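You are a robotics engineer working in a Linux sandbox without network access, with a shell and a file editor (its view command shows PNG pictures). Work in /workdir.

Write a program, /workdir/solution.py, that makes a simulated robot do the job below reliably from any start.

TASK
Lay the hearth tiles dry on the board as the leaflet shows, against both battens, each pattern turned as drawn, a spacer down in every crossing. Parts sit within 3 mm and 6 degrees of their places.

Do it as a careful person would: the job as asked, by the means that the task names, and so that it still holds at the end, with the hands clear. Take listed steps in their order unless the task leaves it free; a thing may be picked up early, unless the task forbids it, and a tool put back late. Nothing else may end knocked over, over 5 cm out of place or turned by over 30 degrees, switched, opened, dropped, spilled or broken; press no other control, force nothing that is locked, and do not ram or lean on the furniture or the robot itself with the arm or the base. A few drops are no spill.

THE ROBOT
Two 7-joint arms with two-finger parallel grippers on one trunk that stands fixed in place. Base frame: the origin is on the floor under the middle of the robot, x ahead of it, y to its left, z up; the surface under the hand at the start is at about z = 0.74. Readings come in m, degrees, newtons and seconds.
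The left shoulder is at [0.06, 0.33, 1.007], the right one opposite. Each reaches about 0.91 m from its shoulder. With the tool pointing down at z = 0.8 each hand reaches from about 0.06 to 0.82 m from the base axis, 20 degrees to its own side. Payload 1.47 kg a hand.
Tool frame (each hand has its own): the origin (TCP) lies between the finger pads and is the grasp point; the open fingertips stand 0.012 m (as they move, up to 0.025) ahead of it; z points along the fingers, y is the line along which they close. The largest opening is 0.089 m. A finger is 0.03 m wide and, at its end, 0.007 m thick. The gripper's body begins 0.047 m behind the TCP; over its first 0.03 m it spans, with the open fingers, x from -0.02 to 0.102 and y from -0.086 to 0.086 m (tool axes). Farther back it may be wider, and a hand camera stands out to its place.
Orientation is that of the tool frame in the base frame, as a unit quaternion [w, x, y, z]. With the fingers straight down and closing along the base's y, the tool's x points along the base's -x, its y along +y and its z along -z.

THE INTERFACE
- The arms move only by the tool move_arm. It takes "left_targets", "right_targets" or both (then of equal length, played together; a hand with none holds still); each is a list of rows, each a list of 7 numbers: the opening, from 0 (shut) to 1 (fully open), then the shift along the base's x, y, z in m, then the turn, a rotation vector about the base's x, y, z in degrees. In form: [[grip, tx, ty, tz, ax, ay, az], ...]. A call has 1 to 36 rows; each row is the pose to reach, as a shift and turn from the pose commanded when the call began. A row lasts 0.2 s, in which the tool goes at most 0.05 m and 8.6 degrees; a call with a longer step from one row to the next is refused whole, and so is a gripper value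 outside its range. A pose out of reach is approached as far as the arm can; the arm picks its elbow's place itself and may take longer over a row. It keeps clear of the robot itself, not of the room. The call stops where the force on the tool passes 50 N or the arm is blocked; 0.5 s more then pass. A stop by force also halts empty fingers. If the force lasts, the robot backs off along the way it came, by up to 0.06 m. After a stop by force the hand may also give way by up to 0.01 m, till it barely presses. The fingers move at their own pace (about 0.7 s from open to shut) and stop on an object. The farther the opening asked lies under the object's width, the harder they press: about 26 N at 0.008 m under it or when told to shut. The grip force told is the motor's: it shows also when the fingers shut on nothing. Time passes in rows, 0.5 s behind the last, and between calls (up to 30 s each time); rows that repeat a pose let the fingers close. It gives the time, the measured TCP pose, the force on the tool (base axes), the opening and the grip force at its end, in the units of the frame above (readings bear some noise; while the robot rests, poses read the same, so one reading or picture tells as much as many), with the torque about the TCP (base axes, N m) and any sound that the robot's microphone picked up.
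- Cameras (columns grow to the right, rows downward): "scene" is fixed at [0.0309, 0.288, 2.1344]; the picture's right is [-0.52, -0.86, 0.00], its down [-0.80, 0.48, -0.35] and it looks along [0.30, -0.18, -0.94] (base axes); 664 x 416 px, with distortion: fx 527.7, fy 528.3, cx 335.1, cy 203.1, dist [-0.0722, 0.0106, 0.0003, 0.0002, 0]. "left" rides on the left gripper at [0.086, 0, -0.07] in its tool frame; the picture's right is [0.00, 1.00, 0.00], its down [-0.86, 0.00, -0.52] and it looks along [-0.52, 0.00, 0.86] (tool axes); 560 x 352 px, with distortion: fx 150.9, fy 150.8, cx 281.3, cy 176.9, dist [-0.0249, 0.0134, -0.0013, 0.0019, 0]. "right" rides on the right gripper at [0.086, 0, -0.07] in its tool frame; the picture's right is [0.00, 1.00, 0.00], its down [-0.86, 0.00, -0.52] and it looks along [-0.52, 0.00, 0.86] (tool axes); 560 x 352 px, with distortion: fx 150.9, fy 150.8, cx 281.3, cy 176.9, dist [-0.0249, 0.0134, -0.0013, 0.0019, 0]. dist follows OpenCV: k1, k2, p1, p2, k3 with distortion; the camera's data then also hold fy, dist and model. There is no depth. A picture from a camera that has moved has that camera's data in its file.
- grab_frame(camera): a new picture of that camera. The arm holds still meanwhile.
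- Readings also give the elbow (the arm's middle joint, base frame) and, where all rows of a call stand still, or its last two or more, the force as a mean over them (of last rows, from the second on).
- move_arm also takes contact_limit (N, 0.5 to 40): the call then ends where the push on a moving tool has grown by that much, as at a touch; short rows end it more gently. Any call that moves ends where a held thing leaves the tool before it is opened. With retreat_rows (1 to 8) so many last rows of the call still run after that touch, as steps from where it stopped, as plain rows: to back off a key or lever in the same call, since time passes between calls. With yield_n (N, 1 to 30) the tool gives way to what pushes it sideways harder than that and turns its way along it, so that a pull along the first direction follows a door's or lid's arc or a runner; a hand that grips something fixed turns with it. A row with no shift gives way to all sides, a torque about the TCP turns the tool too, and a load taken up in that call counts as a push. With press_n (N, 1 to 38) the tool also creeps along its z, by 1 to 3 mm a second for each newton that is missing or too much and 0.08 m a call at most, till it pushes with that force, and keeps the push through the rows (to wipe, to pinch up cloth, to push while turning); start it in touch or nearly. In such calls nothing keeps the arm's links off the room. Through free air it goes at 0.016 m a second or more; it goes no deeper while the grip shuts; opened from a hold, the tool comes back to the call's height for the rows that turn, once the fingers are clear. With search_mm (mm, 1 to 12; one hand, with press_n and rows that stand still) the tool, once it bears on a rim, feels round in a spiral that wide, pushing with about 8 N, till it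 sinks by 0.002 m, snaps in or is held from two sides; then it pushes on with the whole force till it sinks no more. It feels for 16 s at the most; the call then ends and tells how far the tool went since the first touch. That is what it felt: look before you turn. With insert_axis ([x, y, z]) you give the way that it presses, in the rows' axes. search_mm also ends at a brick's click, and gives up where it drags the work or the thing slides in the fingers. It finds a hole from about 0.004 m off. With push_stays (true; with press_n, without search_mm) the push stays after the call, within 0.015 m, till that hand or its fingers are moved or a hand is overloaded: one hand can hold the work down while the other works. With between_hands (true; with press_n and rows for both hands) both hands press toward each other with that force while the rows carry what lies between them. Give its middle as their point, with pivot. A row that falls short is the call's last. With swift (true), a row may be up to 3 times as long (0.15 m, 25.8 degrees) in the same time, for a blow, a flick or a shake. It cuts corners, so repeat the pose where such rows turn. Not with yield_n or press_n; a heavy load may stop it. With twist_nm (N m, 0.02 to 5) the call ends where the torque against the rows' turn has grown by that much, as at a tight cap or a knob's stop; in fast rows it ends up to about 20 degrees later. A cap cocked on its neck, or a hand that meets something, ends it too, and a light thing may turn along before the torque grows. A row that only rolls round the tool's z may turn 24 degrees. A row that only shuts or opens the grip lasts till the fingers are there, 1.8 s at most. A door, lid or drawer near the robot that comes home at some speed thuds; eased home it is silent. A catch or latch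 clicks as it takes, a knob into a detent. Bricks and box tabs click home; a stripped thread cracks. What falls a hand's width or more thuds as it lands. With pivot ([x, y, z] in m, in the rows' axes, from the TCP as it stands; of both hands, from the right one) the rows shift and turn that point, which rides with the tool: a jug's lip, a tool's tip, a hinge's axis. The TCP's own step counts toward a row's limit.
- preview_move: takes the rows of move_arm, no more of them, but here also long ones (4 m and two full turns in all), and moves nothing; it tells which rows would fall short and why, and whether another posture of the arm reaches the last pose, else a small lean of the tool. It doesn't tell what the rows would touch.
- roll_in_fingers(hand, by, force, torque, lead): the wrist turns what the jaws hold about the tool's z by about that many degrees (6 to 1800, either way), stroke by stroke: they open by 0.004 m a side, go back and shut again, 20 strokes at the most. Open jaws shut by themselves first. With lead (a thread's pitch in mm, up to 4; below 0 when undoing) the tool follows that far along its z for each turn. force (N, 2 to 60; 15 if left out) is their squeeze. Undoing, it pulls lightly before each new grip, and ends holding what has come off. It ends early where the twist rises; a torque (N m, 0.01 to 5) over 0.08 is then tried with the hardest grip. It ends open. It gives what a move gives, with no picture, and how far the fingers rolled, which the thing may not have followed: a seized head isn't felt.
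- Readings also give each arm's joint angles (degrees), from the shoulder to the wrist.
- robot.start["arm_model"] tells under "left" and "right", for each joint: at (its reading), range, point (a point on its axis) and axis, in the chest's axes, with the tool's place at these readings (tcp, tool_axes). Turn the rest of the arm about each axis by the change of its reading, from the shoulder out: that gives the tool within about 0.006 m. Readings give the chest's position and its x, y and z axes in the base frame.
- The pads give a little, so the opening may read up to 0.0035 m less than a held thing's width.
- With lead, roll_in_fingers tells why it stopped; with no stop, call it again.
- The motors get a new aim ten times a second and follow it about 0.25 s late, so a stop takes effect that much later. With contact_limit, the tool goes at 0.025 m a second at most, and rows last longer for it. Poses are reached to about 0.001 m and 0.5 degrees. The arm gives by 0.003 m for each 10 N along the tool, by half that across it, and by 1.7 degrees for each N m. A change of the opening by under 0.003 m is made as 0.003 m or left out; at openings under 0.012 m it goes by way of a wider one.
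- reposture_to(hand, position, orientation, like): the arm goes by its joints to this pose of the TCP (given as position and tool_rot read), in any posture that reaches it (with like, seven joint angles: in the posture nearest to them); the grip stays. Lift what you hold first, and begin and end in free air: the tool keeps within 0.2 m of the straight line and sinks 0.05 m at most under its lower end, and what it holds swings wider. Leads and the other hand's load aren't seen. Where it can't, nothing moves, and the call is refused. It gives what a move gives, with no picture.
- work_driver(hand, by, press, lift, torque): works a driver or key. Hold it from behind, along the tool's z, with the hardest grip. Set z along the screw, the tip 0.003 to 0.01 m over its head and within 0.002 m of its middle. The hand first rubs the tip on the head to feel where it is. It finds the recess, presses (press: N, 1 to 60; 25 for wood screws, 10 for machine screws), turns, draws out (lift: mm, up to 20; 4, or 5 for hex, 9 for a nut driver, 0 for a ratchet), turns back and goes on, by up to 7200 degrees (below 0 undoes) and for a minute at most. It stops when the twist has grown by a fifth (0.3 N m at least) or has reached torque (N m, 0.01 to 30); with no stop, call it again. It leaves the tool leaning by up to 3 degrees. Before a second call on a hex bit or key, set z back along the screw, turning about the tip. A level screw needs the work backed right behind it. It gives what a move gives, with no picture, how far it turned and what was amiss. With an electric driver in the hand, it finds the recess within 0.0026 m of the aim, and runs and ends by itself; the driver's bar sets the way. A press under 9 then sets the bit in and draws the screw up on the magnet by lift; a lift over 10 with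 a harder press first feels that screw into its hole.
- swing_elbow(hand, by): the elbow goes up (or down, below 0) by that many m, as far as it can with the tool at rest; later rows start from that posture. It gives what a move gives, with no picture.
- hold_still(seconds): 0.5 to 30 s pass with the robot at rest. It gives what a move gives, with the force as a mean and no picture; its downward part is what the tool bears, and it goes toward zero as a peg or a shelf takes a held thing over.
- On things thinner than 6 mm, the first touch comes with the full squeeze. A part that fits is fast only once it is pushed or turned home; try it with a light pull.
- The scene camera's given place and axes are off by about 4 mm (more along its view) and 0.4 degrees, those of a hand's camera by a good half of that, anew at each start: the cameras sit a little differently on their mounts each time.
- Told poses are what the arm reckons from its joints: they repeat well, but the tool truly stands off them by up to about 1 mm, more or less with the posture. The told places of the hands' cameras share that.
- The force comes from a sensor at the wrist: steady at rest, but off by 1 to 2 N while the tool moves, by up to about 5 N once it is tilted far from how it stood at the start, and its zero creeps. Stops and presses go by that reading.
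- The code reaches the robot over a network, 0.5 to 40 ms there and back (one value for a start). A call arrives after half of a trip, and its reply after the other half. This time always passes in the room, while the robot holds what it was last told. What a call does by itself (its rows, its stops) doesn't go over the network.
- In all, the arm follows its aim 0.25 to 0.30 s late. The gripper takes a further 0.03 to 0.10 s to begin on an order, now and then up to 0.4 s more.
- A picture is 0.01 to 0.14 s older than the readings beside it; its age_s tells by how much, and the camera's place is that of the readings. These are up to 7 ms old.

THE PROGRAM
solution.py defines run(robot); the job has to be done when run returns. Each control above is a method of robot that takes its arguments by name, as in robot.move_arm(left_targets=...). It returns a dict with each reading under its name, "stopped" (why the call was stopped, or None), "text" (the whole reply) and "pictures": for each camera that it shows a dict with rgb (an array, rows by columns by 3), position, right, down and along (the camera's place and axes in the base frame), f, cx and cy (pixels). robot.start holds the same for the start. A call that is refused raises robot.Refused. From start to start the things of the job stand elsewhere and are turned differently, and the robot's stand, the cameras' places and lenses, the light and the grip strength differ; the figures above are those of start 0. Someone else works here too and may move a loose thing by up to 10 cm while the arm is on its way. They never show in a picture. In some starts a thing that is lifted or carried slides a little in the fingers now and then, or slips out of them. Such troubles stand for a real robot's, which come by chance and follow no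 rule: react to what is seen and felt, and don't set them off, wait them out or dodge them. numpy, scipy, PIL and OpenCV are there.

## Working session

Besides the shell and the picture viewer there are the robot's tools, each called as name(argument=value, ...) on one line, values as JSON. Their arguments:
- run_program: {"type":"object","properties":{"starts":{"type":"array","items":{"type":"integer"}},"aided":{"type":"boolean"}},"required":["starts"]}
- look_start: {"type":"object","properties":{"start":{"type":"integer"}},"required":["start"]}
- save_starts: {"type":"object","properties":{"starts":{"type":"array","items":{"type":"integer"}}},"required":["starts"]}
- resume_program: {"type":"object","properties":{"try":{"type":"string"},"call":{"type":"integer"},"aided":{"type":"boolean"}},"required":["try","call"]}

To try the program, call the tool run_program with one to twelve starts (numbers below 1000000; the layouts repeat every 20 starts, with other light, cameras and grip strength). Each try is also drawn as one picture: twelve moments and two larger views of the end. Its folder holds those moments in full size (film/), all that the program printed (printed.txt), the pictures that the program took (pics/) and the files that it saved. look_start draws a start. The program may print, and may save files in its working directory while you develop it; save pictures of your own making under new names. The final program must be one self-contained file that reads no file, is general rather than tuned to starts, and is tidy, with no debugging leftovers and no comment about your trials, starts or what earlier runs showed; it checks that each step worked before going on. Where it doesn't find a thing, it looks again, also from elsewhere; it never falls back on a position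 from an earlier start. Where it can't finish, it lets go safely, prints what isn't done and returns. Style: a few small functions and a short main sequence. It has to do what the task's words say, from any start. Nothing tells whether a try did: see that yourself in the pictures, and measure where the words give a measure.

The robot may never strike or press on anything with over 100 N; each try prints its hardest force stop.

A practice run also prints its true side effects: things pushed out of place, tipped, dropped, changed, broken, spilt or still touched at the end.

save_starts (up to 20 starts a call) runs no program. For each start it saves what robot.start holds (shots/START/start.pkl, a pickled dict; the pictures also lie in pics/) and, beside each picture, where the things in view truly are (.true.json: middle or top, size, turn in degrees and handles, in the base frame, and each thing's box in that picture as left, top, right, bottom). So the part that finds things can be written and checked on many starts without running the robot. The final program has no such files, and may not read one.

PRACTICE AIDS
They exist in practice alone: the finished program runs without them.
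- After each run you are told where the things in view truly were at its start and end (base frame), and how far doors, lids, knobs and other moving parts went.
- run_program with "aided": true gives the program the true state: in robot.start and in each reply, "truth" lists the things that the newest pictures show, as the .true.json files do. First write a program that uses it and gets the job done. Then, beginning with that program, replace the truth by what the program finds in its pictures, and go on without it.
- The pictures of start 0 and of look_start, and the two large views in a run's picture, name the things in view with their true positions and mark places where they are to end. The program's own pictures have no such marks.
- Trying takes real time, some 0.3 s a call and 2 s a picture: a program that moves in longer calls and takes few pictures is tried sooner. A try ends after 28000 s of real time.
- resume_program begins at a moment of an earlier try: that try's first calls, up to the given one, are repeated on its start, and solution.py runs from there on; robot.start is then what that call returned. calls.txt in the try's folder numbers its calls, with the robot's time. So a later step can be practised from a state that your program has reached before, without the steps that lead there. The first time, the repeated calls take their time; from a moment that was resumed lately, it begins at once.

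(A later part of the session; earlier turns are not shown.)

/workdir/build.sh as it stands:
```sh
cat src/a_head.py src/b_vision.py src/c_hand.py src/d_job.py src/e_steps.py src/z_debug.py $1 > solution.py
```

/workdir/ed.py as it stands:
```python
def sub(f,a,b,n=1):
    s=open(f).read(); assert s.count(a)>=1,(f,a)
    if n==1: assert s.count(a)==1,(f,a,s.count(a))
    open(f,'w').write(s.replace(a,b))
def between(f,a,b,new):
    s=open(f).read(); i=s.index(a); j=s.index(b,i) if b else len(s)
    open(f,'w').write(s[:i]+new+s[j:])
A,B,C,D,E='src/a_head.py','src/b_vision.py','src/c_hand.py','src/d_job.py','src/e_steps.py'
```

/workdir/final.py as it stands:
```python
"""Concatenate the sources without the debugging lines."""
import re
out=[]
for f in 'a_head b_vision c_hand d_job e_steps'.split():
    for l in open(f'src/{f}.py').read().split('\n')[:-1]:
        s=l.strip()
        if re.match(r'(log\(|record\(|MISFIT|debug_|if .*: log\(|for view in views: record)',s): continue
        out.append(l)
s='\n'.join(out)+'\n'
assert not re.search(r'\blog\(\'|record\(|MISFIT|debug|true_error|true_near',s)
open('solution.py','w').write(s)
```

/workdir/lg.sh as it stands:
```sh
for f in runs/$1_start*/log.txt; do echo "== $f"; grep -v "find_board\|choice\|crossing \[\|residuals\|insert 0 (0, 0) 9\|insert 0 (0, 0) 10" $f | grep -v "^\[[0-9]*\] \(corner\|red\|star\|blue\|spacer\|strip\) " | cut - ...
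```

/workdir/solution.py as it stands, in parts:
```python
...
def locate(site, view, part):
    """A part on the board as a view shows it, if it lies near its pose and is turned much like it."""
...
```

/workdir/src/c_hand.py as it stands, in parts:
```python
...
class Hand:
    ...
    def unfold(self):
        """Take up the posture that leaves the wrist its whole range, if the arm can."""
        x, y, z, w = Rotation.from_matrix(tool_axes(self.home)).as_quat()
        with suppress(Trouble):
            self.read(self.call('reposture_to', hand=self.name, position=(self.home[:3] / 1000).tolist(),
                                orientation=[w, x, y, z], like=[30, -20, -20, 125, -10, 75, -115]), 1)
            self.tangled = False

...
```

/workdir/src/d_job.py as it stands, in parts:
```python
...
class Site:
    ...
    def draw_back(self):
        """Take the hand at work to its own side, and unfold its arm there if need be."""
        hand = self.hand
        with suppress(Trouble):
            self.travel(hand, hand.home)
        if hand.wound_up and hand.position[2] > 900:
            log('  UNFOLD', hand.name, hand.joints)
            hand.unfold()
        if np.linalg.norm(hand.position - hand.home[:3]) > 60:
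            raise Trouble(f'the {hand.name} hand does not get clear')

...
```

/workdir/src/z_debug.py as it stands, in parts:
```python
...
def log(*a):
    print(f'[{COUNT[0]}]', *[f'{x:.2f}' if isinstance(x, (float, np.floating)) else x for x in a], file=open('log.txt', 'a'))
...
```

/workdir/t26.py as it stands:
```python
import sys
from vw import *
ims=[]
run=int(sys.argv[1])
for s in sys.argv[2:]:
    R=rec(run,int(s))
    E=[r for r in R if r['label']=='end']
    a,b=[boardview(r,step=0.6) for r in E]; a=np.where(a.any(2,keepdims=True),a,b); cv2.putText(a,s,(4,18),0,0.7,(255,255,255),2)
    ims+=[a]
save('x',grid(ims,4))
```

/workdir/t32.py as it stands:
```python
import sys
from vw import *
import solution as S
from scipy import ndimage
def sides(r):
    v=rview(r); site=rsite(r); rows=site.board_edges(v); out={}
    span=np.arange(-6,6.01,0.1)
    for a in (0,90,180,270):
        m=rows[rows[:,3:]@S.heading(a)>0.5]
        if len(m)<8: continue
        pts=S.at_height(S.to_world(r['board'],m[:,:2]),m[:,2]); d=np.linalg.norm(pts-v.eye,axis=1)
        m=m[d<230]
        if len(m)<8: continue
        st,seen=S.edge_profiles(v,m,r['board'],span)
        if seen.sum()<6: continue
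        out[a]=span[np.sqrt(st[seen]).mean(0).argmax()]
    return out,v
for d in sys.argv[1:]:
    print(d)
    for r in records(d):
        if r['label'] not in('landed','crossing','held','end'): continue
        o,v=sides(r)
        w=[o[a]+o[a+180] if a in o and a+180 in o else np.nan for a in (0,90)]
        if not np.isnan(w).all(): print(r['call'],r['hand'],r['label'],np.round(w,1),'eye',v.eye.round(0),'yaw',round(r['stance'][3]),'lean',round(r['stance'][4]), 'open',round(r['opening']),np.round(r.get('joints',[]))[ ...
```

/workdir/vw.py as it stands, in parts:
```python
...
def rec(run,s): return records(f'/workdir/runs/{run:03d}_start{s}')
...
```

```bash
cd /workdir && sh lg.sh 042 150 | grep -v "CHECK\|LAID\|SEATED\|insert 0\|survey\|gauge"; python t32.py runs/042_start57 runs/042_start52 runs/042_start55 | awk '{print}' | sed 's/eye.*open [0-9]*//' | cut -c1-70 | pr -3 -t -w 200
```

```text
== runs/042_start52/log.txt
[285]   board right [ 0.27 -0.97  0.07] 0.75 30
[305]   board right [ 0.77  0.   -0.01] 0.72 31
[313]   board right [0.29 0.   0.12] 0.68 28
[368]   UNFOLD left [-136.1, 59.2, 136.3, 143.6, -36.6, 87.5, -100.0]
[415]   DRAG right red [-1.6   0.99] [ 0.25 -0.32]
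[425]   SHORT left [28.32 54.33 16.3 ] [175.3, -81.5, -90.5, 85.9, -81.4, 90.0, 170.8]
[426] TROUBLE the left hand fell short
[431]   UNFOLD left [86.5, -100.5, -42.6, 137.7, -58.1, 128.2, -69.0]
[439]   lies [(0.61, [649.0, 194.0, 746.0], 5, 0)] []
[472]   board right [-0.08 -0.32  0.07] 0.53 32
[472]   BOARD not seen 32
[556]   inspect strip [ 321.89 -283.55  154.1 ] 0.47 0.53
[561]   board right [ 0.74  1.8  -0.02] 0.96 48
[573]   board right [0.   1.84 0.04] 0.63 37
[573]   BOARD not seen 37
[598]   board right [ 0.64 -1.52 -0.12] 0.94 48
[604]   board right [-1.27 -0.24  0.68] 0.73 40
[632]   board right [ 0.01  0.   -0.19] 0.76 47
== runs/042_start55/log.txt
[95]   board left [ 2.3   3.48 -0.15] 0.93 45
[101]   board left [ 2.73 -0.   -0.17] 0.97 39
[107]   board left [-0.01  3.84 -0.17] 0.84 48
[171]   SHORT right [1.79 0.26 2.8 ] [26.0, 41.3, -18.1, 94.2, 16.4, 46.6, 70.2]
[172] TROUBLE the fingers met something beside the corner part
[173]   SHORT right [-4.4  -0.22 -5.85] [15.5, -23.4, -19.9, 143.4, -9.6, 57.9, -68.9]
[175]   UNFOLD right [19.5, -44.7, -29.5, 145.3, -21.0, 76.7, -117.1]
[183]   lies [(0.19, [713.0, -211.0, 746.0], 22, 0)] []
[189]   lies [(0.2, [713.0, -211.0, 746.0], 22, 0)] []
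[222]   board left [-0.   -0.4  -0.04] 0.77 36
[343]   insert 3 (0, 0.7) 0.00
[367]   insert 2 (-0.8, 0) 0.50
[421]   UNFOLD right [-132.6, 61.9, 134.9, 143.2, -38.8, 89.9, -97.9]
[481]   DRAG right red [ 0.17 -2.03] [-0.17  0.35]
[491]   board left [-0.25 -1.61 -0.19] 0.59 33
[491]   BOARD not seen 33
[517]   DRAG left corner [-0.45 -1.99] [ 0.01 -0.06]
[527]   board left [-0.    0.74 -0.22] 0.72 42
[533]   insert 1 (0.8, 0) 0.10
[537]   board left [ 0.    0.12 -0.07] 0.73 39
[627]   OPEN blue [-0.    0.53] 
[629]   OPEN star [1.28 1.13] 
[634]   DRAG right star [ 1.09 -1.31] [-0.47  0.2 ]
[636]   OPEN red [-0.   -0.69] 
[641]   DRAG right red [-0.69  0.02] [ 0.34 -0.11]
[643]   OPEN corner [ 0.73 -1.29] 
[648]   DRAG right corner [-1.31 -0.69] [0.4  0.14]
[648] TROUBLE the spacer does not go into its crossing
[655]   lies [(0.07, [348.0, -226.0, 753.0], 78, 2)] []
[669]   insert 2 (-0.8, 0) 1.20
[671]   UNFOLD right [-125.5, 68.6, 132.7, 142.3, -43.6, 95.6, -92.6]
[694]   push right 0 0 0 from 1.44 -0.09 1.00 STOPPED
[725]   board left [ 0.53  1.62 -0.17] 0.84 40
[772]   board right [-0.05 -0.56  0.05] 0.77 63
== runs/042_start57/log.txt
[107]   board left [-0.72 -1.57 -0.01] 0.94 57
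[232]   grip 42.10
[233] TROUBLE the blue part is not in the grip
[246]   lies [(0.26, [594.0, 175.0, 746.0], 11, 0)] []
[261]   lies [(0.22, [594.0, 175.0, 746.0], 11, 0)] []
[324]   BOARD not seen 41
[346]   UNFOLD right [-136.3, 59.0, 136.1, 143.7, -36.4, 87.3, -100.7]
[391]   insert 6 (0.8, -0.7) 0.30
[469]   board right [ 0.15 -0.39 -0.02] 0.77 51
[470]   UNFOLD right [-122.3, 71.9, 132.1, 142.1, -45.6, 98.3, -89.6]
[506]   SHORT left [ 5.18 25.09 16.5 ] [175.4, -83.5, -89.0, 78.6, -84.4, 92.3, -104.6]
[507] TROUBLE the left hand fell short
[511]   UNFOLD left [72.7, -87.2, -47.1, 140.0, -53.4, 113.6, -77.9]
[518]   lies [(0.18, [622.0, 325.0, 746.0], 179, 0)] []
[619]   board left [-0.    0.4  -0.11] 0.76 36
[625]   board left [ 0.51  1.57 -0.16] 0.92 41
[635]   board right [-0.06 -0.1   0.01] 0.70 48
runs/042_start57						   94 left held [nan 0.8]  [12. 50. 34. 80.]			      120 left held [nan 0.7]  [28. 44.	 3. 82.]
107 left landed [ nan -0.4]  [ 61.  52. -44.  79.]		   122 right held [nan 1.9]  [ 37.  31. -15. 104.]		      155 right landed [-0.4  nan]  [ 36.  26.	-6. 109.]
120 left held [nan 0.4]	 [ 54.	61. -44.  66.]			   128 right landed [0.5 nan]  [ 28.  16.   0. 123.]		      161 right landed [nan 1.2]  [12. 34. 11. 96.]
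126 left landed [0.2 nan]  [ 59.  39. -34.  94.]		   134 right landed [ nan -0.2]	 [  4.	24.  13. 112.]		      208 right landed [nan 0.3]  [  1.	 30.  17. 104.]
132 left landed [nan 0.1]  [ 62.  50. -39.  78.]		   147 right held [ nan -0.2]  [ 12.  27.   7. 111.]		      222 left held [nan 1.1]  [ 14.  31.  15. 105.]
147 right held [ nan -0.1]  [ 44.  50. -28.  77.]		   153 right landed [-0.2  nan]	 [ 26.	12.  -4. 129.]		      234 left landed [nan 1.2]	 [ 45.	36. -13.  92.]
153 right landed [-1. nan]  [ 40.  31. -12. 101.]		   159 right landed [ nan -0.3]	 [  5.	21.   6. 115.]		      240 left landed [nan  1.]	 [ 43.	40. -19.  81.]
159 right landed [ nan -0.6]  [16. 37.	4. 90.]			   173 right held [ nan -0.2]  [  6.  24.   7. 114.]		      249 right held [1.2 nan]	[-1. 47. 45. 91.]
185 right landed [ nan -0.8]  [14. 33.	1. 96.]			   185 right landed [ nan -0.2]	 [ -1.	20.   6. 117.]		      255 right landed [-0. nan]  [ 2. 50. 38. 77.]
215 left landed [ nan -0.8]  [ 176.  -57. -123.	  80.]		   199 left held [nan 0.3]  [22. 37. 21. 96.]			      261 right landed [nan 0.6]  [  1.	 33.  31. 103.]
224 left landed [ nan -0.3]  [ 175.  -55. -124.	  77.]		   227 right held [nan 0.5]  [	6.  24.	 22. 117.]		      267 right landed [nan 0.6]  [ 3. 45. 37. 79.]
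266 left held [-0.9  nan]  [ 172.  -62. -119.	80.]		   233 right landed [0.8 nan]  [ -6.  10.  38. 134.]		      278 left held [nan  1.]  [ 61.  45. -31.	87.]
272 left landed [-0.6  nan]  [ 166.  -46. -120.	 103.]		   239 right landed [nan -0.]  [-30.  23.  50. 123.]		      285 left landed [0.2 0.6]	 [22. 43.  9. 80.]
280 left landed [-1.1 -0.7]  [ 171.  -59. -114.	  90.]		   253 right held [nan 0.7]  [ 12.  19.	  9. 123.]		      292 left landed [0.7 nan]	 [ 53.	26. -13. 109.]
289 left landed [ nan -0.3]  [ 173.  -55. -116.	  85.]		   259 right landed [-0.5  nan]	 [  3.	 4.  22. 140.]		      318 right landed [nan 0.7]  [-27.	 29.  48. 116.]
299 right held [-1.8  nan]  [ 2. 42. 31. 92.]			   265 right landed [ nan -0.1]	 [-18.	15.  30. 128.]		      359 right crossing [-0.4	nan]  [ 28.  26.   8. 106.]
311 right landed [ nan -0.1]  [-18.  40.  48. 100.]		   291 right landed [nan 0.4]  [-22.  14.  28. 128.]		      361 right held [-0.8  nan]  [26. 41.  6. 85.]
317 right landed [ nan -0.7]  [-12.  53.  52.  78.]		   324 right crossing [nan 1.3]	 [10. 33. 24. 98.]		      371 right landed [-0.3  nan]  [ 29.  27.	 8. 106.]
324 right held [nan 0.1]  [ -1.	 31.  23. 109.]			   326 right held [nan 1.1]  [	2.  28.	 23. 109.]		      383 right crossing [nan 0.4]  [22. 44. 16. 78.]
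339 right landed [ nan -0.3]  [-28.  36.  50. 108.]		   332 right landed [nan 1.2]  [12. 34. 22. 98.]		      385 right held [nan 0.6]	[13. 36. 16. 94.]
355 left crossing [nan -1.]  [152. -80. -90.  81.]		   343 right crossing [nan 0.9]	 [ 17.	26.  10. 105.]		      391 right landed [nan 0.1]  [22. 45. 15. 78.]
357 left held [ nan -0.7]  [165. -81. -93.  73.]		   345 right held [nan 1.3]  [ 10.  23.	  7. 114.]		      414 right landed [ nan -0.5]  [ -4.  35.	45. 106.]
363 left landed [ nan -0.4]  [152. -81. -91.  82.]		   351 right landed [nan 1.1]  [ 16.  28.  10. 106.]		      430 left held [nan 0.6]  [-11.  40.  52. 108.]
375 right crossing [-0.5  nan]	[11. 43. 33. 85.]		   364 left held [nan 0.5]  [-108.  -33.  148.	108.]		      436 left landed [0.5 nan]	 [-11.	56.  61.  86.]
377 right held [ nan -1.1]  [15. 48. 20. 74.]			   392 right held [nan 1.5]  [ -9.  19.	 39. 128.]		      443 left landed [nan 1.2]	 [26. 34. 18. 97.]
395 right landed [-0.6	nan]  [12. 44. 32. 85.]			   398 right landed [0.8 nan]  [ -0.   1.  36. 144.]		      458 right held [ nan -1.8]  [ 20.	 25.  14. 115.]
436 right landed [ nan -0.4]  [-6. 43. 49. 97.]			   404 right landed [nan 1.2]  [-20.   9.  41. 135.]		      464 right landed [-0.4  nan]  [ 7. 38. 27. 94.]
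450 right held [-1.1  nan]  [ 2. 43. 40. 96.]			   444 left held [nan 0.4]  [43. 42. 10. 85.]			      470 right landed [ nan -1.1]  [  9.  16.	17. 124.]
457 right landed [-0.9	nan]  [-8. 62. 61. 75.]			   451 right landed [-1.2  nan]	 [-56. -49.  85. 145.]		      500 left landed [nan 0.4]	 [18. 39. 23. 90.]
463 right landed [ nan -0.7]  [-19.  42.  57. 105.]		   458 right landed [nan 1.4]  [-95. -12. 109. 139.]		      527 left crossing [nan 1.2]  [33. 35.  5. 91.]
478 left held [ nan -0.8]  [167. -81. -93.  88.]		   488 right landed [nan 1.2]  [-53.   7.  59. 140.]		      529 left held [nan 1.5]  [ 27.  28.   3. 105.]
484 left landed [-1. nan]  [169. -85. -87.  74.]		   521 right crossing [nan 0.2]	 [-85. -69.  95. 105.]		      537 left landed [nan 1.1]	 [34. 36.  4. 92.]
491 left landed [-0.9  nan]  [ 160.  -58. -103.	 109.]		   523 right held [nan 0.4]  [-86. -68.	 94. 116.]		      549 left crossing [0.2 nan]  [ 6. 45. 31. 81.]
529 left landed [nan 0.4]  [ 41.  43. -10.  81.]		   531 right landed [nan 0.2]  [-85. -72.  94. 105.]		      551 left held [0.5 nan]  [ 4. 40. 38. 96.]
569 right crossing [-0.7  nan]	[ -0.  31.  42. 108.]		   543 right crossing [nan 0.5]	 [  9.	19.  20. 118.]		      557 left landed [0.6 nan]	 [ 7. 49. 32. 76.]
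571 right held [-1.2  nan]  [ 4. 43. 36. 89.]			   545 right held [nan 0.1]  [	2.  15.	 17. 127.]		      627 right landed [nan 0.1]  [ 1. 38. 29. 89.]
577 right landed [-0.9	nan]  [	 2.  31.  38. 108.]		   551 right landed [nan 0.2]  [ 11.  20.  18. 118.]		      663 right held [2.6 nan]	[-108.	-38.  130.  106.]
588 left crossing [nan 0.5]  [ 53.  44. -32.  83.]		   622 right landed [nan 0.4]  [  2.  10.  23. 127.]		      742 right landed [ nan -1.3]  [23. 42. 13. 77.]
596 left landed [ nan -0.1]  [ 48.  48. -27.  76.]		   624 right landed [nan 4.3]  [ -3.   6.  20. 131.]		      744 right landed [nan 0.3]  [17. 40. 15. 81.]
671 left landed [ nan -1.6]  [ 165.  -62. -114.	  74.]		   630 right landed [-0.3  nan]	 [ -0.	12.  20. 124.]		      746 right landed [nan 0.1]  [12. 35. 15. 90.]
674 left landed [ nan -1.9]  [ 172.  -58. -120.	  74.]		   644 right landed [0.2 nan]  [  2.   3.  20. 135.]		      750 right landed [ nan -0.2]  [21. 40. 11. 80.]
696 right landed [ nan -2.1]  [22. 40. 10. 80.]			   652 right end [0.4 nan]  [ -5.  21.	28. 110.]		      764 right landed [ nan -0.3]  [19. 38. 17. 84.]
698 right landed [-0.6 -0.4]  [18. 38. 10. 84.]			   654 right end [0.4 nan]  [-0. 39. 24. 83.]			      766 right landed [ nan -0.1]  [13. 33. 17. 93.]
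700 right landed [ nan -0.5]  [12. 33. 10. 92.]			   runs/042_start55						      768 right landed [ nan -0.3]  [  8.  28.	17. 100.]
706 right end [-0.5  nan]  [15. 41. 17. 77.]			   107 left landed [nan 0.2]  [30. 44.	2. 78.]			      774 right end [0.2 nan]  [12. 39. 26. 83.]
runs/042_start52
```

```bash
cd /workdir && python - <<'E'
from ed import *
sub(D,'''        """Take the hand at work to its own side, and unfold its arm there if need be."""''','''        """Take the hand at work to its own side, and unfold its arm there."""''')
sub(D,"""        if hand.wound_up and hand.position[2] > 900:
            log('  UNFOLD', hand.name, hand.joints)
            hand.unfold()
""","""        if hand.position[2] > 900:
            if hand.wound_up: log('  UNFOLD', hand.name, hand.joints)
            hand.unfold()
            if hand.wound_up: log('  STILL WOUND', hand.name, hand.joints)
""")
E
sh build.sh && python -c "import solution"
```

```text
(no output)
```

run_program(starts=[57,52,46,50])

```text
start 57: the program ran to its end; ended at 1268 s after 653 calls; force stops 0; side effects: none; picture: runs/043_start57/film.png
truly, at the start (base frame, m): tile layout board middle [0.602, -0.008, 0.75], turned -94.0 degrees; black and red corner tile middle [0.624, 0.326, 0.745], turned 179.0 degrees; plain red tile middle [0.49, 0.195, 0.745], turned -140.0 degrees; plain red tile middle [0.474, -0.306, 0.745], turned 132.0 degrees; black and red corner tile middle [0.463, -0.209, 0.745], turned -2.0 degrees; beige star tile middle [0.811, -0.296, 0.745], turned -53.0 degrees; blue half rosette tile middle [0.687, 0.194, 0.745], turned 12.0 degrees; blue half rosette tile middle [0.573, -0.209, 0.745], turned 13.0 degrees; beige star tile middle [0.497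, 0.286, 0.745], turned -79.0 degrees; black and red corner tile middle [0.577, 0.22, 0.745], turned -90.0 degrees; plain red tile middle [0.747, 0.348, 0.745], turned -93.0 degrees; plain red tile middle [0.701, -0.289, 0.745], turned -90.0 degrees; black and red corner tile middle [0.677, -0.212, 0.745], turned -15.0 degrees; green tile spacer middle [0.399, 0.187, 0.753], turned -44.0 degrees; green tile spacer middle [0.432, 0.088, 0.753], turned -111.0 degrees; green tile spacer middle [0.438, 0.038, 0.753], turned 73.0 degrees
truly, at the end (base frame, m): tile layout board middle [0.602, -0.008, 0.75], turned -94.0 degrees; black and red corner tile middle [0.55, -0.089, 0.758], turned 86.0 degrees; plain red tile middle [0.669, 0.013, 0.758], turned 176.0 degrees; plain red tile middle [0.558, 0.021, 0.758], turned 175.0 degrees; black and red corner tile middle [0.563, 0.077, 0.758], turned -5.0 degrees; beige star tile middle [0.605, -0.093, 0.758], turned -5.0 degrees; blue half rosette tile middle [0.613, 0.017, 0.758], turned -94.0 degrees; blue half rosette tile middle [0.61, -0.038, 0.758], turned 86.0 degrees; beige star tile middle [0.617, 0.073, 0.758], turned -94.0 degrees; black and red corner tile middle [0.674, 0.068, 0.758], turned -95.0 degrees; plain red tile middle [0.554, -0.034, 0.758], turned -94.0 degrees; plain red tile middle [0.665, -0.043, 0.758], turned -95.0 degrees; black and red corner tile middle [0.661, -0.098, 0.758], turned 175.0 degrees; green tile spacer middle [0.58, -0.064, 0.768], turned -95.0 degrees; green tile spacer middle [0.588, 0.046, 0.768], turned -94.0 degrees; green tile spacer middle [0.643, 0.043, 0.768], turned 86.0 degrees

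start 52: the program ran to its end; ended at 1238 s after 637 calls; force stops 0; side effects: none; picture: runs/043_start52/film.png
truly, at the start (base frame, m): tile layout board middle [0.527, -0.118, 0.75], turned -91.0 degrees; black and red corner tile middle [0.557, 0.248, 0.745], turned -44.0 degrees; plain red tile middle [0.384, 0.083, 0.745], turned -76.0 degrees; plain red tile middle [0.436, -0.418, 0.745], turned 75.0 degrees; black and red corner tile middle [0.429, -0.312, 0.745], turned -2.0 degrees; beige star tile middle [0.631, -0.414, 0.745], turned 122.0 degrees; blue half rosette tile middle [0.617, 0.06, 0.745], turned -82.0 degrees; blue half rosette tile middle [0.528, -0.314, 0.745], turned -5.0 degrees; beige star tile middle [0.379, 0.175, 0.745], turned -83.0 degrees; black and red corner tile middle [0.498, 0.092, 0.745], turned -7.0 degrees; plain red tile middle [0.648, 0.195, 0.745], turned 5.0 degrees; plain red tile middle [0.531, -0.419, 0.745], turned -61.0 degrees; black and red corner tile middle [0.61, -0.299, 0.745], turned -9.0 degrees; green tile spacer middle [0.309, 0.055, 0.753], turned -54.0 degrees; green tile spacer middle [0.336, 0.008, 0.753], turned -133.0 degrees; green tile spacer middle [0.321, -0.135, 0.753], turned -8.0 degrees
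truly, at the end (base frame, m): tile layout board middle [0.527, -0.118, 0.75], turned -91.0 degrees; black and red corner tile middle [0.481, -0.201, 0.758], turned 89.0 degrees; plain red tile middle [0.483, -0.09, 0.758], turned -91.0 degrees; plain red tile middle [0.592, -0.149, 0.758], turned 89.0 degrees; black and red corner tile middle [0.591, -0.204, 0.758], turned 179.0 degrees; beige star tile middle [0.536, -0.203, 0.758], turned 179.0 degrees; blue half rosette tile middle [0.537, -0.147, 0.758], turned 89.0 degrees; blue half rosette tile middle [0.539, -0.092, 0.758], turned -91.0 degrees; beige star tile middle [0.54, -0.037, 0.758], turned -92.0 degrees; black and red corner tile middle [0.595, -0.038, 0.758], turned -91.0 degrees; plain red tile middle [0.482, -0.146, 0.758], turned -1.0 degrees; plain red tile middle [0.593, -0.093, 0.758], turned -1.0 degrees; black and red corner tile middle [0.485, -0.035, 0.758], turned -1.0 degrees; green tile spacer middle [0.509, -0.174, 0.768], turned -91.0 degrees; green tile spacer middle [0.511, -0.063, 0.768], turned 179.0 degrees; green tile spacer middle [0.511, -0.119, 0.768], turned -1.0 degrees

start 46: the program ran to its end; ended at 1262 s after 657 calls; force stops 0; side effects: none; picture: runs/043_start46/film.png
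truly, at the start (base frame, m): tile layout board middle [0.481, 0.037, 0.75], turned -95.0 degrees; black and red corner tile middle [0.493, 0.328, 0.745], turned 85.0 degrees; plain red tile middle [0.38, 0.293, 0.745], turned -95.0 degrees; plain red tile middle [0.352, -0.249, 0.745], turned -116.0 degrees; black and red corner tile middle [0.318, -0.158, 0.745], turned -154.0 degrees; beige star tile middle [0.597, -0.247, 0.745], turned -179.0 degrees; blue half rosette tile middle [0.538, 0.226, 0.745], turned -86.0 degrees; blue half rosette tile middle [0.43, -0.155, 0.745], turned 5.0 degrees; beige star tile middle [0.356, 0.393, 0.745], turned -5.0 degrees; black and red corner tile middle [0.467, 0.249, 0.745], turned -94.0 degrees; plain red tile middle [0.625, 0.255, 0.745], turned 114.0 degrees; plain red tile middle [0.505, -0.255, 0.745], turned -96.0 degrees; black and red corner tile middle [0.535, -0.172, 0.745], turned 4.0 degrees; green tile spacer middle [0.245, 0.181, 0.753], turned -79.0 degrees; green tile spacer middle [0.291, 0.157, 0.753], turned -6.0 degrees; green tile spacer middle [0.32, 0.071, 0.753], turned -18.0 degrees
truly, at the end (base frame, m): tile layout board middle [0.481, 0.037, 0.75], turned -95.0 degrees; black and red corner tile middle [0.442, 0.122, 0.758], turned -5.0 degrees; plain red tile middle [0.437, 0.068, 0.758], turned -95.0 degrees; beige star tile middle [0.483, -0.048, 0.758], turned 175.0 degrees; blue half rosette tile middle [0.492, 0.063, 0.758], turned -95.0 degrees; blue half rosette tile middle [0.487, 0.007, 0.758], turned 85.0 degrees; beige star tile middle [0.497, 0.118, 0.758], turned -5.0 degrees; black and red corner tile middle [0.553, 0.113, 0.758], turned -95.0 degrees; plain red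 tile middle [0.549, 0.058, 0.758], turned 85.0 degrees; plain red tile middle [0.543, 0.003, 0.758], turned -95.0 degrees; black and red corner tile middle [0.538, -0.053, 0.758], turned 175.0 degrees; green tile spacer middle [0.467, 0.093, 0.768], turned -5.0 degrees; green tile spacer middle [0.522, 0.088, 0.768], turned -5.0 degrees; green tile spacer middle [0.517, 0.033, 0.768], turned -95.0 degrees; green tile spacer middle [0.462, 0.038, 0.768], turned -96.0 degrees; green tile spacer middle [0.513, -0.023, 0.768], turned -96.0 degrees

start 50: the program ran to its end; ended at 1457 s after 758 calls; force stops 0; side effects: none; picture: runs/043_start50/film.png
truly, at the start (base frame, m): tile layout board middle [0.463, -0.055, 0.75], turned 5.0 degrees; black and red corner tile middle [0.46, 0.215, 0.745], turned -88.0 degrees; plain red tile middle [0.314, 0.175, 0.745], turned -13.0 degrees; plain red tile middle [0.276, -0.293, 0.745], turned -122.0 degrees; black and red corner tile middle [0.373, -0.257, 0.745], turned 20.0 degrees; beige star tile middle [0.623, -0.33, 0.745], turned 81.0 degrees; blue half rosette tile middle [0.585, 0.157, 0.745], turned -97.0 degrees; blue half rosette tile middle [0.478, -0.228, 0.745], turned 0.0 degrees; beige star tile middle [0.356, 0.266, 0.745], turned -88.0 degrees; black and red corner tile middle [0.48, 0.131, 0.745], turned -15.0 degrees; plain red tile middle [0.607, 0.265, 0.745], turned 108.0 degrees; plain red tile middle [0.455, -0.374, 0.745], turned 3.0 degrees; black and red corner tile middle [0.577, -0.233, 0.745], turned -2.0 degrees; green tile spacer middle [0.396, 0.167, 0.753], turned 173.0 degrees; green tile spacer middle [0.269, 0.056, 0.753], turned -179.0 degrees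; green tile spacer middle [0.277, 0.007, 0.753], turned 94.0 degrees
truly, at the end (base frame, m): tile layout board middle [0.463, -0.055, 0.75], turned 5.0 degrees; black and red corner tile middle [0.542, 0.017, 0.758], turned -85.0 degrees; plain red tile middle [0.432, 0.008, 0.758], turned 5.0 degrees; plain red tile middle [0.496, -0.097, 0.758], turned -85.0 degrees; black and red corner tile middle [0.385, -0.106, 0.758], turned 94.0 degrees; beige star tile middle [0.381, -0.051, 0.758], turned 95.0 degrees; blue half rosette tile middle [0.492, -0.042, 0.758], turned -174.0 degrees; blue half rosette tile middle [0.436, -0.046, 0.758], turned 4.0 degrees; beige star tile middle [0.546, -0.037, 0.758], turned -175.0 degrees; plain red tile middle [0.487, 0.013, 0.758], turned 95.0 degrees; plain red tile middle [0.441, -0.102, 0.758], turned 5.0 degrees; black and red corner tile middle [0.551, -0.092, 0.758], turned -176.0 degrees; green tile spacer middle [0.462, -0.017, 0.768], turned -175.0 degrees; green tile spacer middle [0.521, -0.066, 0.768], turned -176.0 degrees; green tile spacer middle [0.406, -0.021, 0.768], turned 94.0 degrees; green tile spacer middle [0.516, -0.012, 0.768], turned -85.0 degrees
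```

```bash
cd /workdir && sh lg.sh 043 150 | grep -v "CHECK\|LAID\|SEATED\|insert 0\|survey\|gauge"; python t26.py 43 57 52 46 50; python - <<'E'
from vw import *
for s in (57,52,46,50):
    R=rec(43,s); J=np.array([r['joints'] for r in R]); print(s,len(J),(abs(J[:,2])>90).sum(),(abs(J[:,0])>125).sum(),J.min(0),J.max(0))
E
```

```text
== runs/043_start46/log.txt
[149]   board right [ 1.81  0.06 -0.05] 0.83 46
[306]   UNFOLD right [-127.0, 67.0, 133.0, 142.6, -42.5, 94.1, -93.6]
[327]   insert 4 (0, -0.7) 0.40
[463]   board right [0.32 0.   0.14] 0.79 25
[504]   insert 4 (0, -0.7) 1.40
[525]   insert 1 (0.8, 0) 1.10
[547]   UNFOLD left [-129.1, 65.4, 133.7, 142.8, -41.3, 92.7, -95.3]
[589]   board right [ 1.3   1.85 -0.18] 0.81 49
[594]   UNFOLD right [-103.4, 91.6, 133.7, 139.3, -55.1, 117.9, -75.5]
[603]   board right [ 0.11  1.51 -0.48] 0.75 39
[609]   board right [ 0.43 -0.05 -0.08] 0.71 65
== runs/043_start50/log.txt
[213]   board right [-0.06 -1.73  0.24] 1.00 27
[248]   push right 1 180 0 from 15.17 0.00 0.17 STOPPED
[256]   DRAG right blue [-0.19 13.47] [ 0.08 -0.16]
[329]   UNFOLD right [-125.0, 69.6, 132.6, 142.4, -43.9, 96.1, -91.9]
[355]   insert 3 (0, 0.7) 0.90
[378]   insert 1 (0.8, 0) 0.80
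[556]   OPEN star [-0.73  0.  ] 
[558]   OPEN blue [0.   1.13] 
[563]   DRAG right blue [-0.09  1.13] [0.14 0.16]
[565]   OPEN corner [-0.13 -0.71] 
[570]   DRAG right corner [ 0.06 -0.71] [-0.    0.27]
[572]   OPEN red [ 1.02 -1.36] 
[577]   DRAG right red [ 1.12 -1.27] [-0.09  0.29]
[577] TROUBLE the spacer does not go into its crossing
[584]   lies [(0.07, [276.0, -136.0, 752.0], -11, 1)] []
[621]   insert 4 (0, -0.7) 0.40
[644]   insert 2 (-0.8, 0) 0.80
[680]   inspect strip [272.1  306.17  53.18] 1.84 0.56
[747]   DRAG right strip [-1.54 -0.13] [0.45 0.12]
== runs/043_start52/log.txt
[94] TROUBLE the fingers met something beside the corner part
[101]   lies [(0.2, [545.0, 133.0, 746.0], 353, 0)] []
[107]   lies [(0.27, [545.0, 133.0, 746.0], 353, 0)] []
[132]   UNFOLD left [-107.8, 86.4, 132.5, 139.6, -52.9, 113.0, -78.6]
[199]   board right [-0.16  0.    0.04] 0.77 35
[463]   board left [ 0.    0.44 -0.25] 0.71 25
== runs/043_start57/log.txt
[184]   board right [ 0.34  0.   -0.06] 0.77 33
[285]   BOARD not seen 43
[329]   UNFOLD left [-134.4, 61.0, 135.6, 143.4, -37.9, 88.9, -99.1]
[493]   insert 3 (0, 0.7) 0.50
[516]   board left [ 0.    0.24 -0.14] 0.74 38
[561]   board left [-0.    1.89 -0.41] 0.91 36
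57 134 0 0 [ -26.2  -15.   -29.9   67.6  -65.8   34.7 -140. ] [ 50.6  64.9  77.5 160.1  48.9  75.5 164.5]
52 140 0 0 [ -45.5  -29.6  -47.6   75.7  -54.3   28.7 -143.4] [ 66.7  61.1  74.3 170.5  39.8  72.4 142.3]
46 134 5 0 [-106.7  -47.3  -28.9   80.2  -54.2   32.8 -152.6] [ 59.   55.8 145.6 170.1  56.8  67.8 148.1]
50 145 3 0 [ -90.4  -33.6  -27.8   69.5  -44.3   31.3 -146.6] [ 65.4  54.3 127.1 168.9  37.1  68.3 164.2]
```

View /workdir/view/x.png

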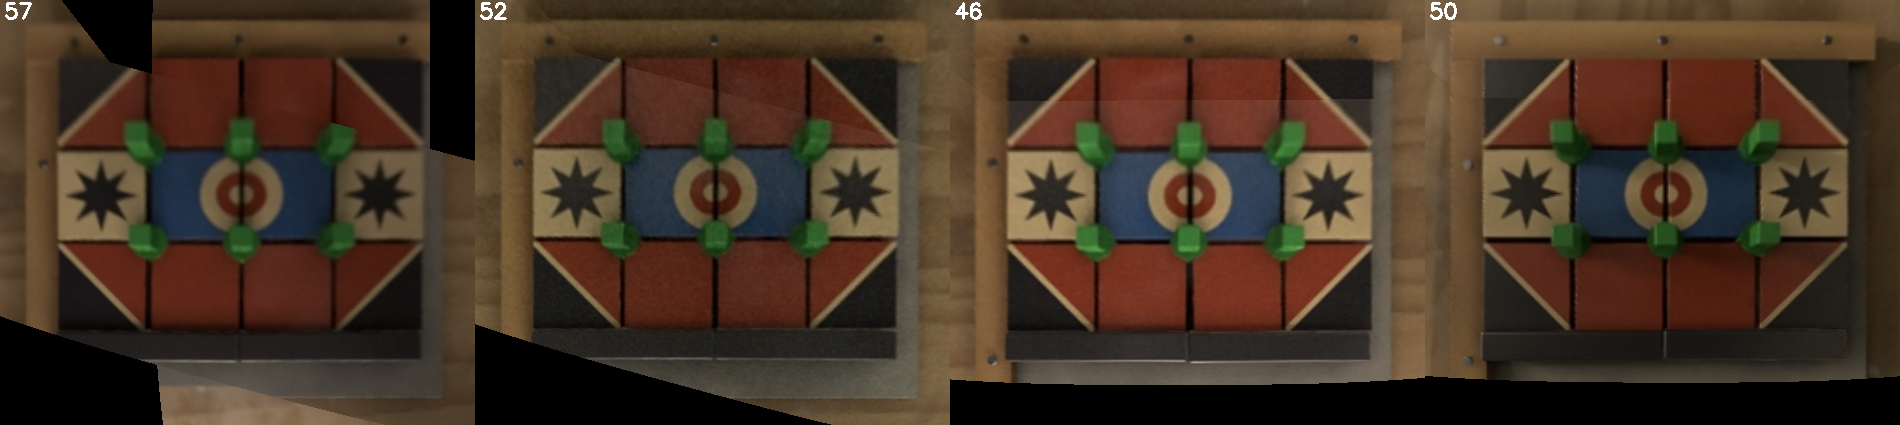

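```bash
cd /workdir && rm -rf src_v6 && cp -r src src_v6 && python final.py && python lint.py && python -c "import solution" && wc -l solution.py && grep -n "open(\|print(\|import \|truth" solution.py; md5sum solution.py
```

```text
1532 solution.py
6:from collections import Counter, namedtuple
7:from contextlib import suppress
9:import cv2
10:import numpy as np
11:from scipy import ndimage, optimize
12:from scipy.spatial import ConvexHull
13:from scipy.spatial.transform import Rotation
1512:            print(f'Not done: the {part.kind} part at {part.pose[:2].round()} on the board is out of true.')
1528:        print(f'Stopped, as {trouble}. Not done: {", ".join(left + ["the last check"])}.')
1532:        print(f'The hands are not drawn back, as {trouble}.')
a94dfb6747acd6954e1fe9f8ea6a2f8d  solution.py
```

run_program(starts=[60,61,62,63,64,65])

```text
start 60: the program ran to its end; ended at 1526 s after 768 calls; force stops 0; side effects: none; picture: runs/044_start60/film.png
truly, at the start (base frame, m): tile layout board middle [0.478, 0.046, 0.75], turned -90.0 degrees; black and red corner tile middle [0.523, 0.35, 0.745], turned -25.0 degrees; plain red tile middle [0.355, 0.251, 0.745], turned 1.0 degrees; plain red tile middle [0.357, -0.262, 0.745], turned 128.0 degrees; black and red corner tile middle [0.358, -0.132, 0.745], turned -82.0 degrees; beige star tile middle [0.586, -0.25, 0.745], turned -114.0 degrees; blue half rosette tile middle [0.566, 0.249, 0.745], turned -100.0 degrees; blue half rosette tile middle [0.458, -0.148, 0.745], turned -5.0 degrees; beige star tile middle [0.376, 0.376, 0.745], turned -93.0 degrees; black and red corner tile middle [0.446, 0.252, 0.745], turned -88.0 degrees; plain red tile middle [0.67,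 0.333, 0.745], turned -31.0 degrees; plain red tile middle [0.482, -0.274, 0.745], turned -117.0 degrees; black and red corner tile middle [0.56, -0.167, 0.745], turned -2.0 degrees; green tile spacer middle [0.257, 0.23, 0.753], turned -125.0 degrees; green tile spacer middle [0.245, 0.181, 0.753], turned 20.0 degrees; green tile spacer middle [0.294, 0.109, 0.753], turned 68.0 degrees
truly, at the end (base frame, m): tile layout board middle [0.478, 0.046, 0.75], turned -90.0 degrees; black and red corner tile middle [0.433, 0.128, 0.758], turned 0.0 degrees; plain red tile middle [0.544, 0.072, 0.758], turned 0.0 degrees; plain red tile middle [0.432, 0.072, 0.758], turned 180.0 degrees; black and red corner tile middle [0.544, -0.038, 0.758], turned -180.0 degrees; beige star tile middle [0.489, -0.039, 0.758], turned -90.0 degrees; blue half rosette tile middle [0.488, 0.016, 0.758], turned 90.0 degrees; blue half rosette tile middle [0.488, 0.072, 0.758], turned -90.0 degrees; beige star tile middle [0.488, 0.128, 0.758], turned -90.0 degrees; black and red corner tile middle [0.543, 0.127, 0.758], turned -90.0 degrees; plain red tile middle [0.433, 0.017, 0.758], turned -90.0 degrees; plain red tile middle [0.544, 0.017, 0.758], turned -89.0 degrees; black and red corner tile middle [0.433, -0.039, 0.758], turned 90.0 degrees; green tile spacer middle [0.46, -0.011, 0.768], turned 180.0 degrees; green tile spacer middle [0.46, 0.1, 0.768], turned 0.0 degrees; green tile spacer middle [0.515, 0.1, 0.768], turned 90.0 degrees

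start 61: the program ran to its end; ended at 1335 s after 671 calls; force stops 0; side effects: none; picture: runs/044_start61/film.png
truly, at the start (base frame, m): tile layout board middle [0.525, -0.019, 0.75], turned -91.0 degrees; black and red corner tile middle [0.491, 0.275, 0.745], turned -88.0 degrees; plain red tile middle [0.406, 0.194, 0.745], turned -5.0 degrees; plain red tile middle [0.42, -0.285, 0.745], turned -89.0 degrees; black and red corner tile middle [0.343, -0.221, 0.745], turned 59.0 degrees; beige star tile middle [0.636, -0.304, 0.745], turned -47.0 degrees; blue half rosette tile middle [0.723, 0.154, 0.745], turned 57.0 degrees; blue half rosette tile middle [0.463, -0.215, 0.745], turned -1.0 degrees; beige star tile middle [0.326, 0.215, 0.745], turned -72.0 degrees; black and red corner tile middle [0.558, 0.169, 0.745], turned -69.0 degrees; plain red tile middle [0.708, 0.236, 0.745], turned 180.0 degrees; plain red tile middle [0.552, -0.272, 0.745], turned 88.0 degrees; black and red corner tile middle [0.575, -0.197, 0.745], turned -5.0 degrees; green tile spacer middle [0.317, 0.071, 0.753], turned 22.0 degrees; green tile spacer middle [0.325, 0.119, 0.753], turned -160.0 degrees; green tile spacer middle [0.371, 0.061, 0.753], turned -100.0 degrees
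truly, at the end (base frame, m): tile layout board middle [0.525, -0.019, 0.75], turned -91.0 degrees; black and red corner tile middle [0.483, 0.065, 0.758], turned -1.0 degrees; plain red tile middle [0.592, 0.005, 0.758], turned -2.0 degrees; plain red tile middle [0.481, 0.009, 0.758], turned -91.0 degrees; black and red corner tile middle [0.479, -0.102, 0.758], turned 88.0 degrees; beige star tile middle [0.534, -0.103, 0.758], turned -1.0 degrees; blue half rosette tile middle [0.535, -0.048, 0.758], turned 89.0 degrees; blue half rosette tile middle [0.537, 0.007, 0.758], turned -92.0 degrees; beige star tile middle [0.538, 0.063, 0.758], turned -92.0 degrees; black and red corner tile middle [0.593, 0.062, 0.758], turned -91.0 degrees; plain red tile middle [0.48, -0.047, 0.758], turned 179.0 degrees; plain red tile middle [0.59, -0.049, 0.758], turned 89.0 degrees; black and red corner tile middle [0.589, -0.105, 0.758], turned 179.0 degrees; green tile spacer middle [0.509, 0.037, 0.768], turned -2.0 degrees; green tile spacer middle [0.508, -0.02, 0.768], turned 179.0 degrees; green tile spacer middle [0.565, 0.034, 0.768], turned -92.0 degrees

start 62: the program ran to its end; ended at 1316 s after 681 calls; force stops 0; side effects: none; picture: runs/044_start62/film.png
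truly, at the start (base frame, m): tile layout board middle [0.533, -0.02, 0.75], turned -87.0 degrees; black and red corner tile middle [0.554, 0.26, 0.745], turned -106.0 degrees; plain red tile middle [0.373, 0.176, 0.745], turned -153.0 degrees; plain red tile middle [0.43, -0.3, 0.745], turned -79.0 degrees; black and red corner tile middle [0.334, -0.194, 0.745], turned 34.0 degrees; beige star tile middle [0.707, -0.192, 0.745], turned 16.0 degrees; blue half rosette tile middle [0.639, 0.197, 0.745], turned -62.0 degrees; blue half rosette tile middle [0.476, -0.212, 0.745], turned 1.0 degrees; beige star tile middle [0.319, 0.256, 0.745], turned -90.0 degrees; black and red corner tile middle [0.469, 0.192, 0.745], turned -74.0 degrees; plain red tile middle [0.654, 0.313, 0.745], turned 176.0 degrees; plain red tile middle [0.532, -0.293, 0.745], turned -58.0 degrees; black and red corner tile middle [0.618, -0.243, 0.745], turned -7.0 degrees; green tile spacer middle [0.303, 0.191, 0.753], turned 59.0 degrees; green tile spacer middle [0.367, 0.068, 0.753], turned 54.0 degrees; green tile spacer middle [0.309, 0.093, 0.753], turned 150.0 degrees
truly, at the end (base frame, m): tile layout board middle [0.533, -0.02, 0.75], turned -87.0 degrees; black and red corner tile middle [0.484, 0.059, 0.758], turned 3.0 degrees; plain red tile middle [0.597, 0.01, 0.758], turned -177.0 degrees; plain red tile middle [0.487, 0.005, 0.758], turned -86.0 degrees; black and red corner tile middle [0.493, -0.106, 0.758], turned 93.0 degrees; beige star tile middle [0.548, -0.103, 0.758], turned 3.0 degrees; blue half rosette tile middle [0.542, 0.007, 0.758], turned -87.0 degrees; blue half rosette tile middle [0.545, -0.048, 0.758], turned 93.0 degrees; beige star tile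 middle [0.539, 0.062, 0.758], turned -87.0 degrees; black and red corner tile middle [0.594, 0.065, 0.758], turned -87.0 degrees; plain red tile middle [0.49, -0.051, 0.758], turned -177.0 degrees; plain red tile middle [0.6, -0.045, 0.758], turned 3.0 degrees; black and red corner tile middle [0.603, -0.1, 0.758], turned -176.0 degrees; green tile spacer middle [0.519, -0.077, 0.768], turned 3.0 degrees; green tile spacer middle [0.568, 0.036, 0.768], turned 94.0 degrees; green tile spacer middle [0.512, 0.034, 0.768], turned -177.0 degrees

start 63: the program ran to its end; ended at 1328 s after 673 calls; force stops 0; side effects: none; picture: runs/044_start63/film.png
truly, at the start (base frame, m): tile layout board middle [0.439, -0.071, 0.75], turned -87.0 degrees; black and red corner tile middle [0.45, 0.28, 0.745], turned 66.0 degrees; plain red tile middle [0.35, 0.113, 0.745], turned -95.0 degrees; plain red tile middle [0.334, -0.346, 0.745], turned -161.0 degrees; black and red corner tile middle [0.352, -0.256, 0.745], turned 171.0 degrees; beige star tile middle [0.661, -0.25, 0.745], turned -3.0 degrees; blue half rosette tile middle [0.537, 0.176, 0.745], turned -106.0 degrees; blue half rosette tile middle [0.429, -0.277, 0.745], turned 0.0 degrees; beige star tile middle [0.359, 0.236, 0.745], turned -138.0 degrees; black and red corner tile middle [0.447, 0.163, 0.745], turned -85.0 degrees; plain red tile middle [0.552, 0.27, 0.745], turned 118.0 degrees; plain red tile middle [0.513, -0.33, 0.745], turned -170.0 degrees; black and red corner tile middle [0.588, -0.266, 0.745], turned -7.0 degrees; green tile spacer middle [0.26, 0.091, 0.753], turned -144.0 degrees; green tile spacer middle [0.248, 0.044, 0.753], turned 171.0 degrees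; green tile spacer middle [0.257, -0.01, 0.753], turned -30.0 degrees
truly, at the end (base frame, m): tile layout board middle [0.44, -0.071, 0.75], turned -87.0 degrees; black and red corner tile middle [0.4, -0.157, 0.758], turned 93.0 degrees; plain red tile middle [0.504, -0.04, 0.758], turned -87.0 degrees; plain red tile middle [0.393, -0.046, 0.758], turned -87.0 degrees; black and red corner tile middle [0.51, -0.15, 0.758], turned -177.0 degrees; beige star tile middle [0.454, -0.154, 0.758], turned 3.0 degrees; blue half rosette tile middle [0.452, -0.098, 0.758], turned 93.0 degrees; blue half rosette tile middle [0.448, -0.043, 0.758], turned -87.0 degrees; beige star tile middle [0.445, 0.011, 0.758], turned -177.0 degrees; black and red corner tile middle [0.5, 0.015, 0.758], turned -87.0 degrees; plain red tile middle [0.396, -0.102, 0.758], turned 95.0 degrees; plain red tile middle [0.507, -0.095, 0.758], turned -177.0 degrees; black and red corner tile middle [0.39, 0.008, 0.758], turned 3.0 degrees; green tile spacer middle [0.426, -0.127, 0.768], turned -177.0 degrees; green tile spacer middle [0.419, -0.017, 0.768], turned -176.0 degrees; green tile spacer middle [0.474, -0.014, 0.768], turned -87.0 degrees

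start 64: the program ran to its end; ended at 1322 s after 657 calls; force stops 0; side effects: none; picture: runs/044_start64/film.png
truly, at the start (base frame, m): tile layout board middle [0.585, -0.06, 0.75], turned -86.0 degrees; black and red corner tile middle [0.551, 0.265, 0.745], turned -23.0 degrees; plain red tile middle [0.465, 0.173, 0.745], turned -4.0 degrees; plain red tile middle [0.483, -0.334, 0.745], turned -113.0 degrees; black and red corner tile middle [0.467, -0.246, 0.745], turned -2.0 degrees; beige star tile middle [0.794, -0.383, 0.745], turned 20.0 degrees; blue half rosette tile middle [0.65, 0.155, 0.745], turned -115.0 degrees; blue half rosette tile middle [0.573, -0.293, 0.745], turned -5.0 degrees; beige star tile middle [0.453, 0.286, 0.745], turned 179.0 degrees; black and red corner tile middle [0.545, 0.157, 0.745], turned -82.0 degrees; plain red tile middle [0.661, 0.317, 0.745], turned -70.0 degrees; plain red tile middle [0.684, -0.356, 0.745], turned 144.0 degrees; black and red corner tile middle [0.685, -0.259, 0.745], turned -6.0 degrees; green tile spacer middle [0.427, 0.099, 0.753], turned -80.0 degrees; green tile spacer middle [0.355, 0.03, 0.753], turned 42.0 degrees; green tile spacer middle [0.35, -0.024, 0.753], turned -93.0 degrees
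truly, at the end (base frame, m): tile layout board middle [0.585, -0.06, 0.75], turned -86.0 degrees; black and red corner tile middle [0.546, -0.146, 0.758], turned 94.0 degrees; plain red tile middle [0.539, -0.036, 0.758], turned 4.0 degrees; plain red tile middle [0.653, -0.083, 0.758], turned -86.0 degrees; black and red corner tile middle [0.534, 0.018, 0.758], turned 4.0 degrees; beige star tile middle [0.602, -0.143, 0.758], turned 94.0 degrees; blue half rosette tile middle [0.594, -0.032, 0.758], turned -86.0 degrees; blue half rosette tile middle [0.598, -0.087, 0.758], turned 95.0 degrees; beige star tile middle [0.59, 0.022, 0.758], turned -176.0 degrees; black and red corner tile middle [0.645, 0.027, 0.758], turned -86.0 degrees; plain red tile middle [0.543, -0.092, 0.758], turned -176.0 degrees; plain red tile middle [0.649, -0.028, 0.758], turned -176.0 degrees; black and red corner tile middle [0.657, -0.139, 0.758], turned -176.0 degrees; green tile spacer middle [0.619, -0.003, 0.768], turned -86.0 degrees; green tile spacer middle [0.564, -0.007, 0.768], turned 5.0 degrees; green tile spacer middle [0.568, -0.062, 0.768], turned -86.0 degrees

start 65: the program ran to its end; ended at 1320 s after 684 calls; force stops 0; side effects: none; picture: runs/044_start65/film.png
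truly, at the start (base frame, m): tile layout board middle [0.486, -0.124, 0.75], turned -89.0 degrees; black and red corner tile middle [0.501, 0.237, 0.745], turned -178.0 degrees; plain red tile middle [0.324, 0.033, 0.745], turned -2.0 degrees; plain red tile middle [0.385, -0.38, 0.745], turned 70.0 degrees; black and red corner tile middle [0.372, -0.3, 0.745], turned 2.0 degrees; beige star tile middle [0.567, -0.402, 0.745], turned 19.0 degrees; blue half rosette tile middle [0.59, 0.064, 0.745], turned 43.0 degrees; blue half rosette tile middle [0.47, -0.302, 0.745], turned -2.0 degrees; beige star tile middle [0.378, 0.193, 0.745], turned -63.0 degrees; black and red corner tile middle [0.478, 0.132, 0.745], turned 62.0 degrees; plain red tile middle [0.71, 0.124, 0.745], turned -1.0 degrees; plain red tile middle [0.474, -0.406, 0.745], turned 29.0 degrees; black and red corner tile middle [0.582, -0.315, 0.745], turned -97.0 degrees; green tile spacer middle [0.336, -0.062, 0.753], turned -99.0 degrees; green tile spacer middle [0.269, -0.125, 0.753], turned -116.0 degrees; green tile spacer middle [0.254, 0.037, 0.753], turned 5.0 degrees
truly, at the end (base frame, m): tile layout board middle [0.486, -0.124, 0.75], turned -89.0 degrees; black and red corner tile middle [0.44, -0.043, 0.758], turned 1.0 degrees; plain red tile middle [0.551, -0.096, 0.758], turned 1.0 degrees; plain red tile middle [0.44, -0.098, 0.758], turned 91.0 degrees; black and red corner tile middle [0.553, -0.207, 0.758], turned -179.0 degrees; beige star tile middle [0.498, -0.208, 0.758], turned 1.0 degrees; blue half rosette tile middle [0.497, -0.152, 0.758], turned 91.0 degrees; blue half rosette tile middle [0.496, -0.097, 0.758], turned -89.0 degrees; beige star tile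 middle [0.495, -0.042, 0.758], turned -89.0 degrees; black and red corner tile middle [0.55, -0.041, 0.758], turned -89.0 degrees; plain red tile middle [0.441, -0.153, 0.758], turned 1.0 degrees; plain red tile middle [0.552, -0.151, 0.758], turned 91.0 degrees; black and red corner tile middle [0.443, -0.209, 0.758], turned 91.0 degrees; green tile spacer middle [0.523, -0.069, 0.768], turned -89.0 degrees; green tile spacer middle [0.525, -0.18, 0.768], turned -179.0 degrees; green tile spacer middle [0.468, -0.069, 0.768], turned 1.0 degrees
```

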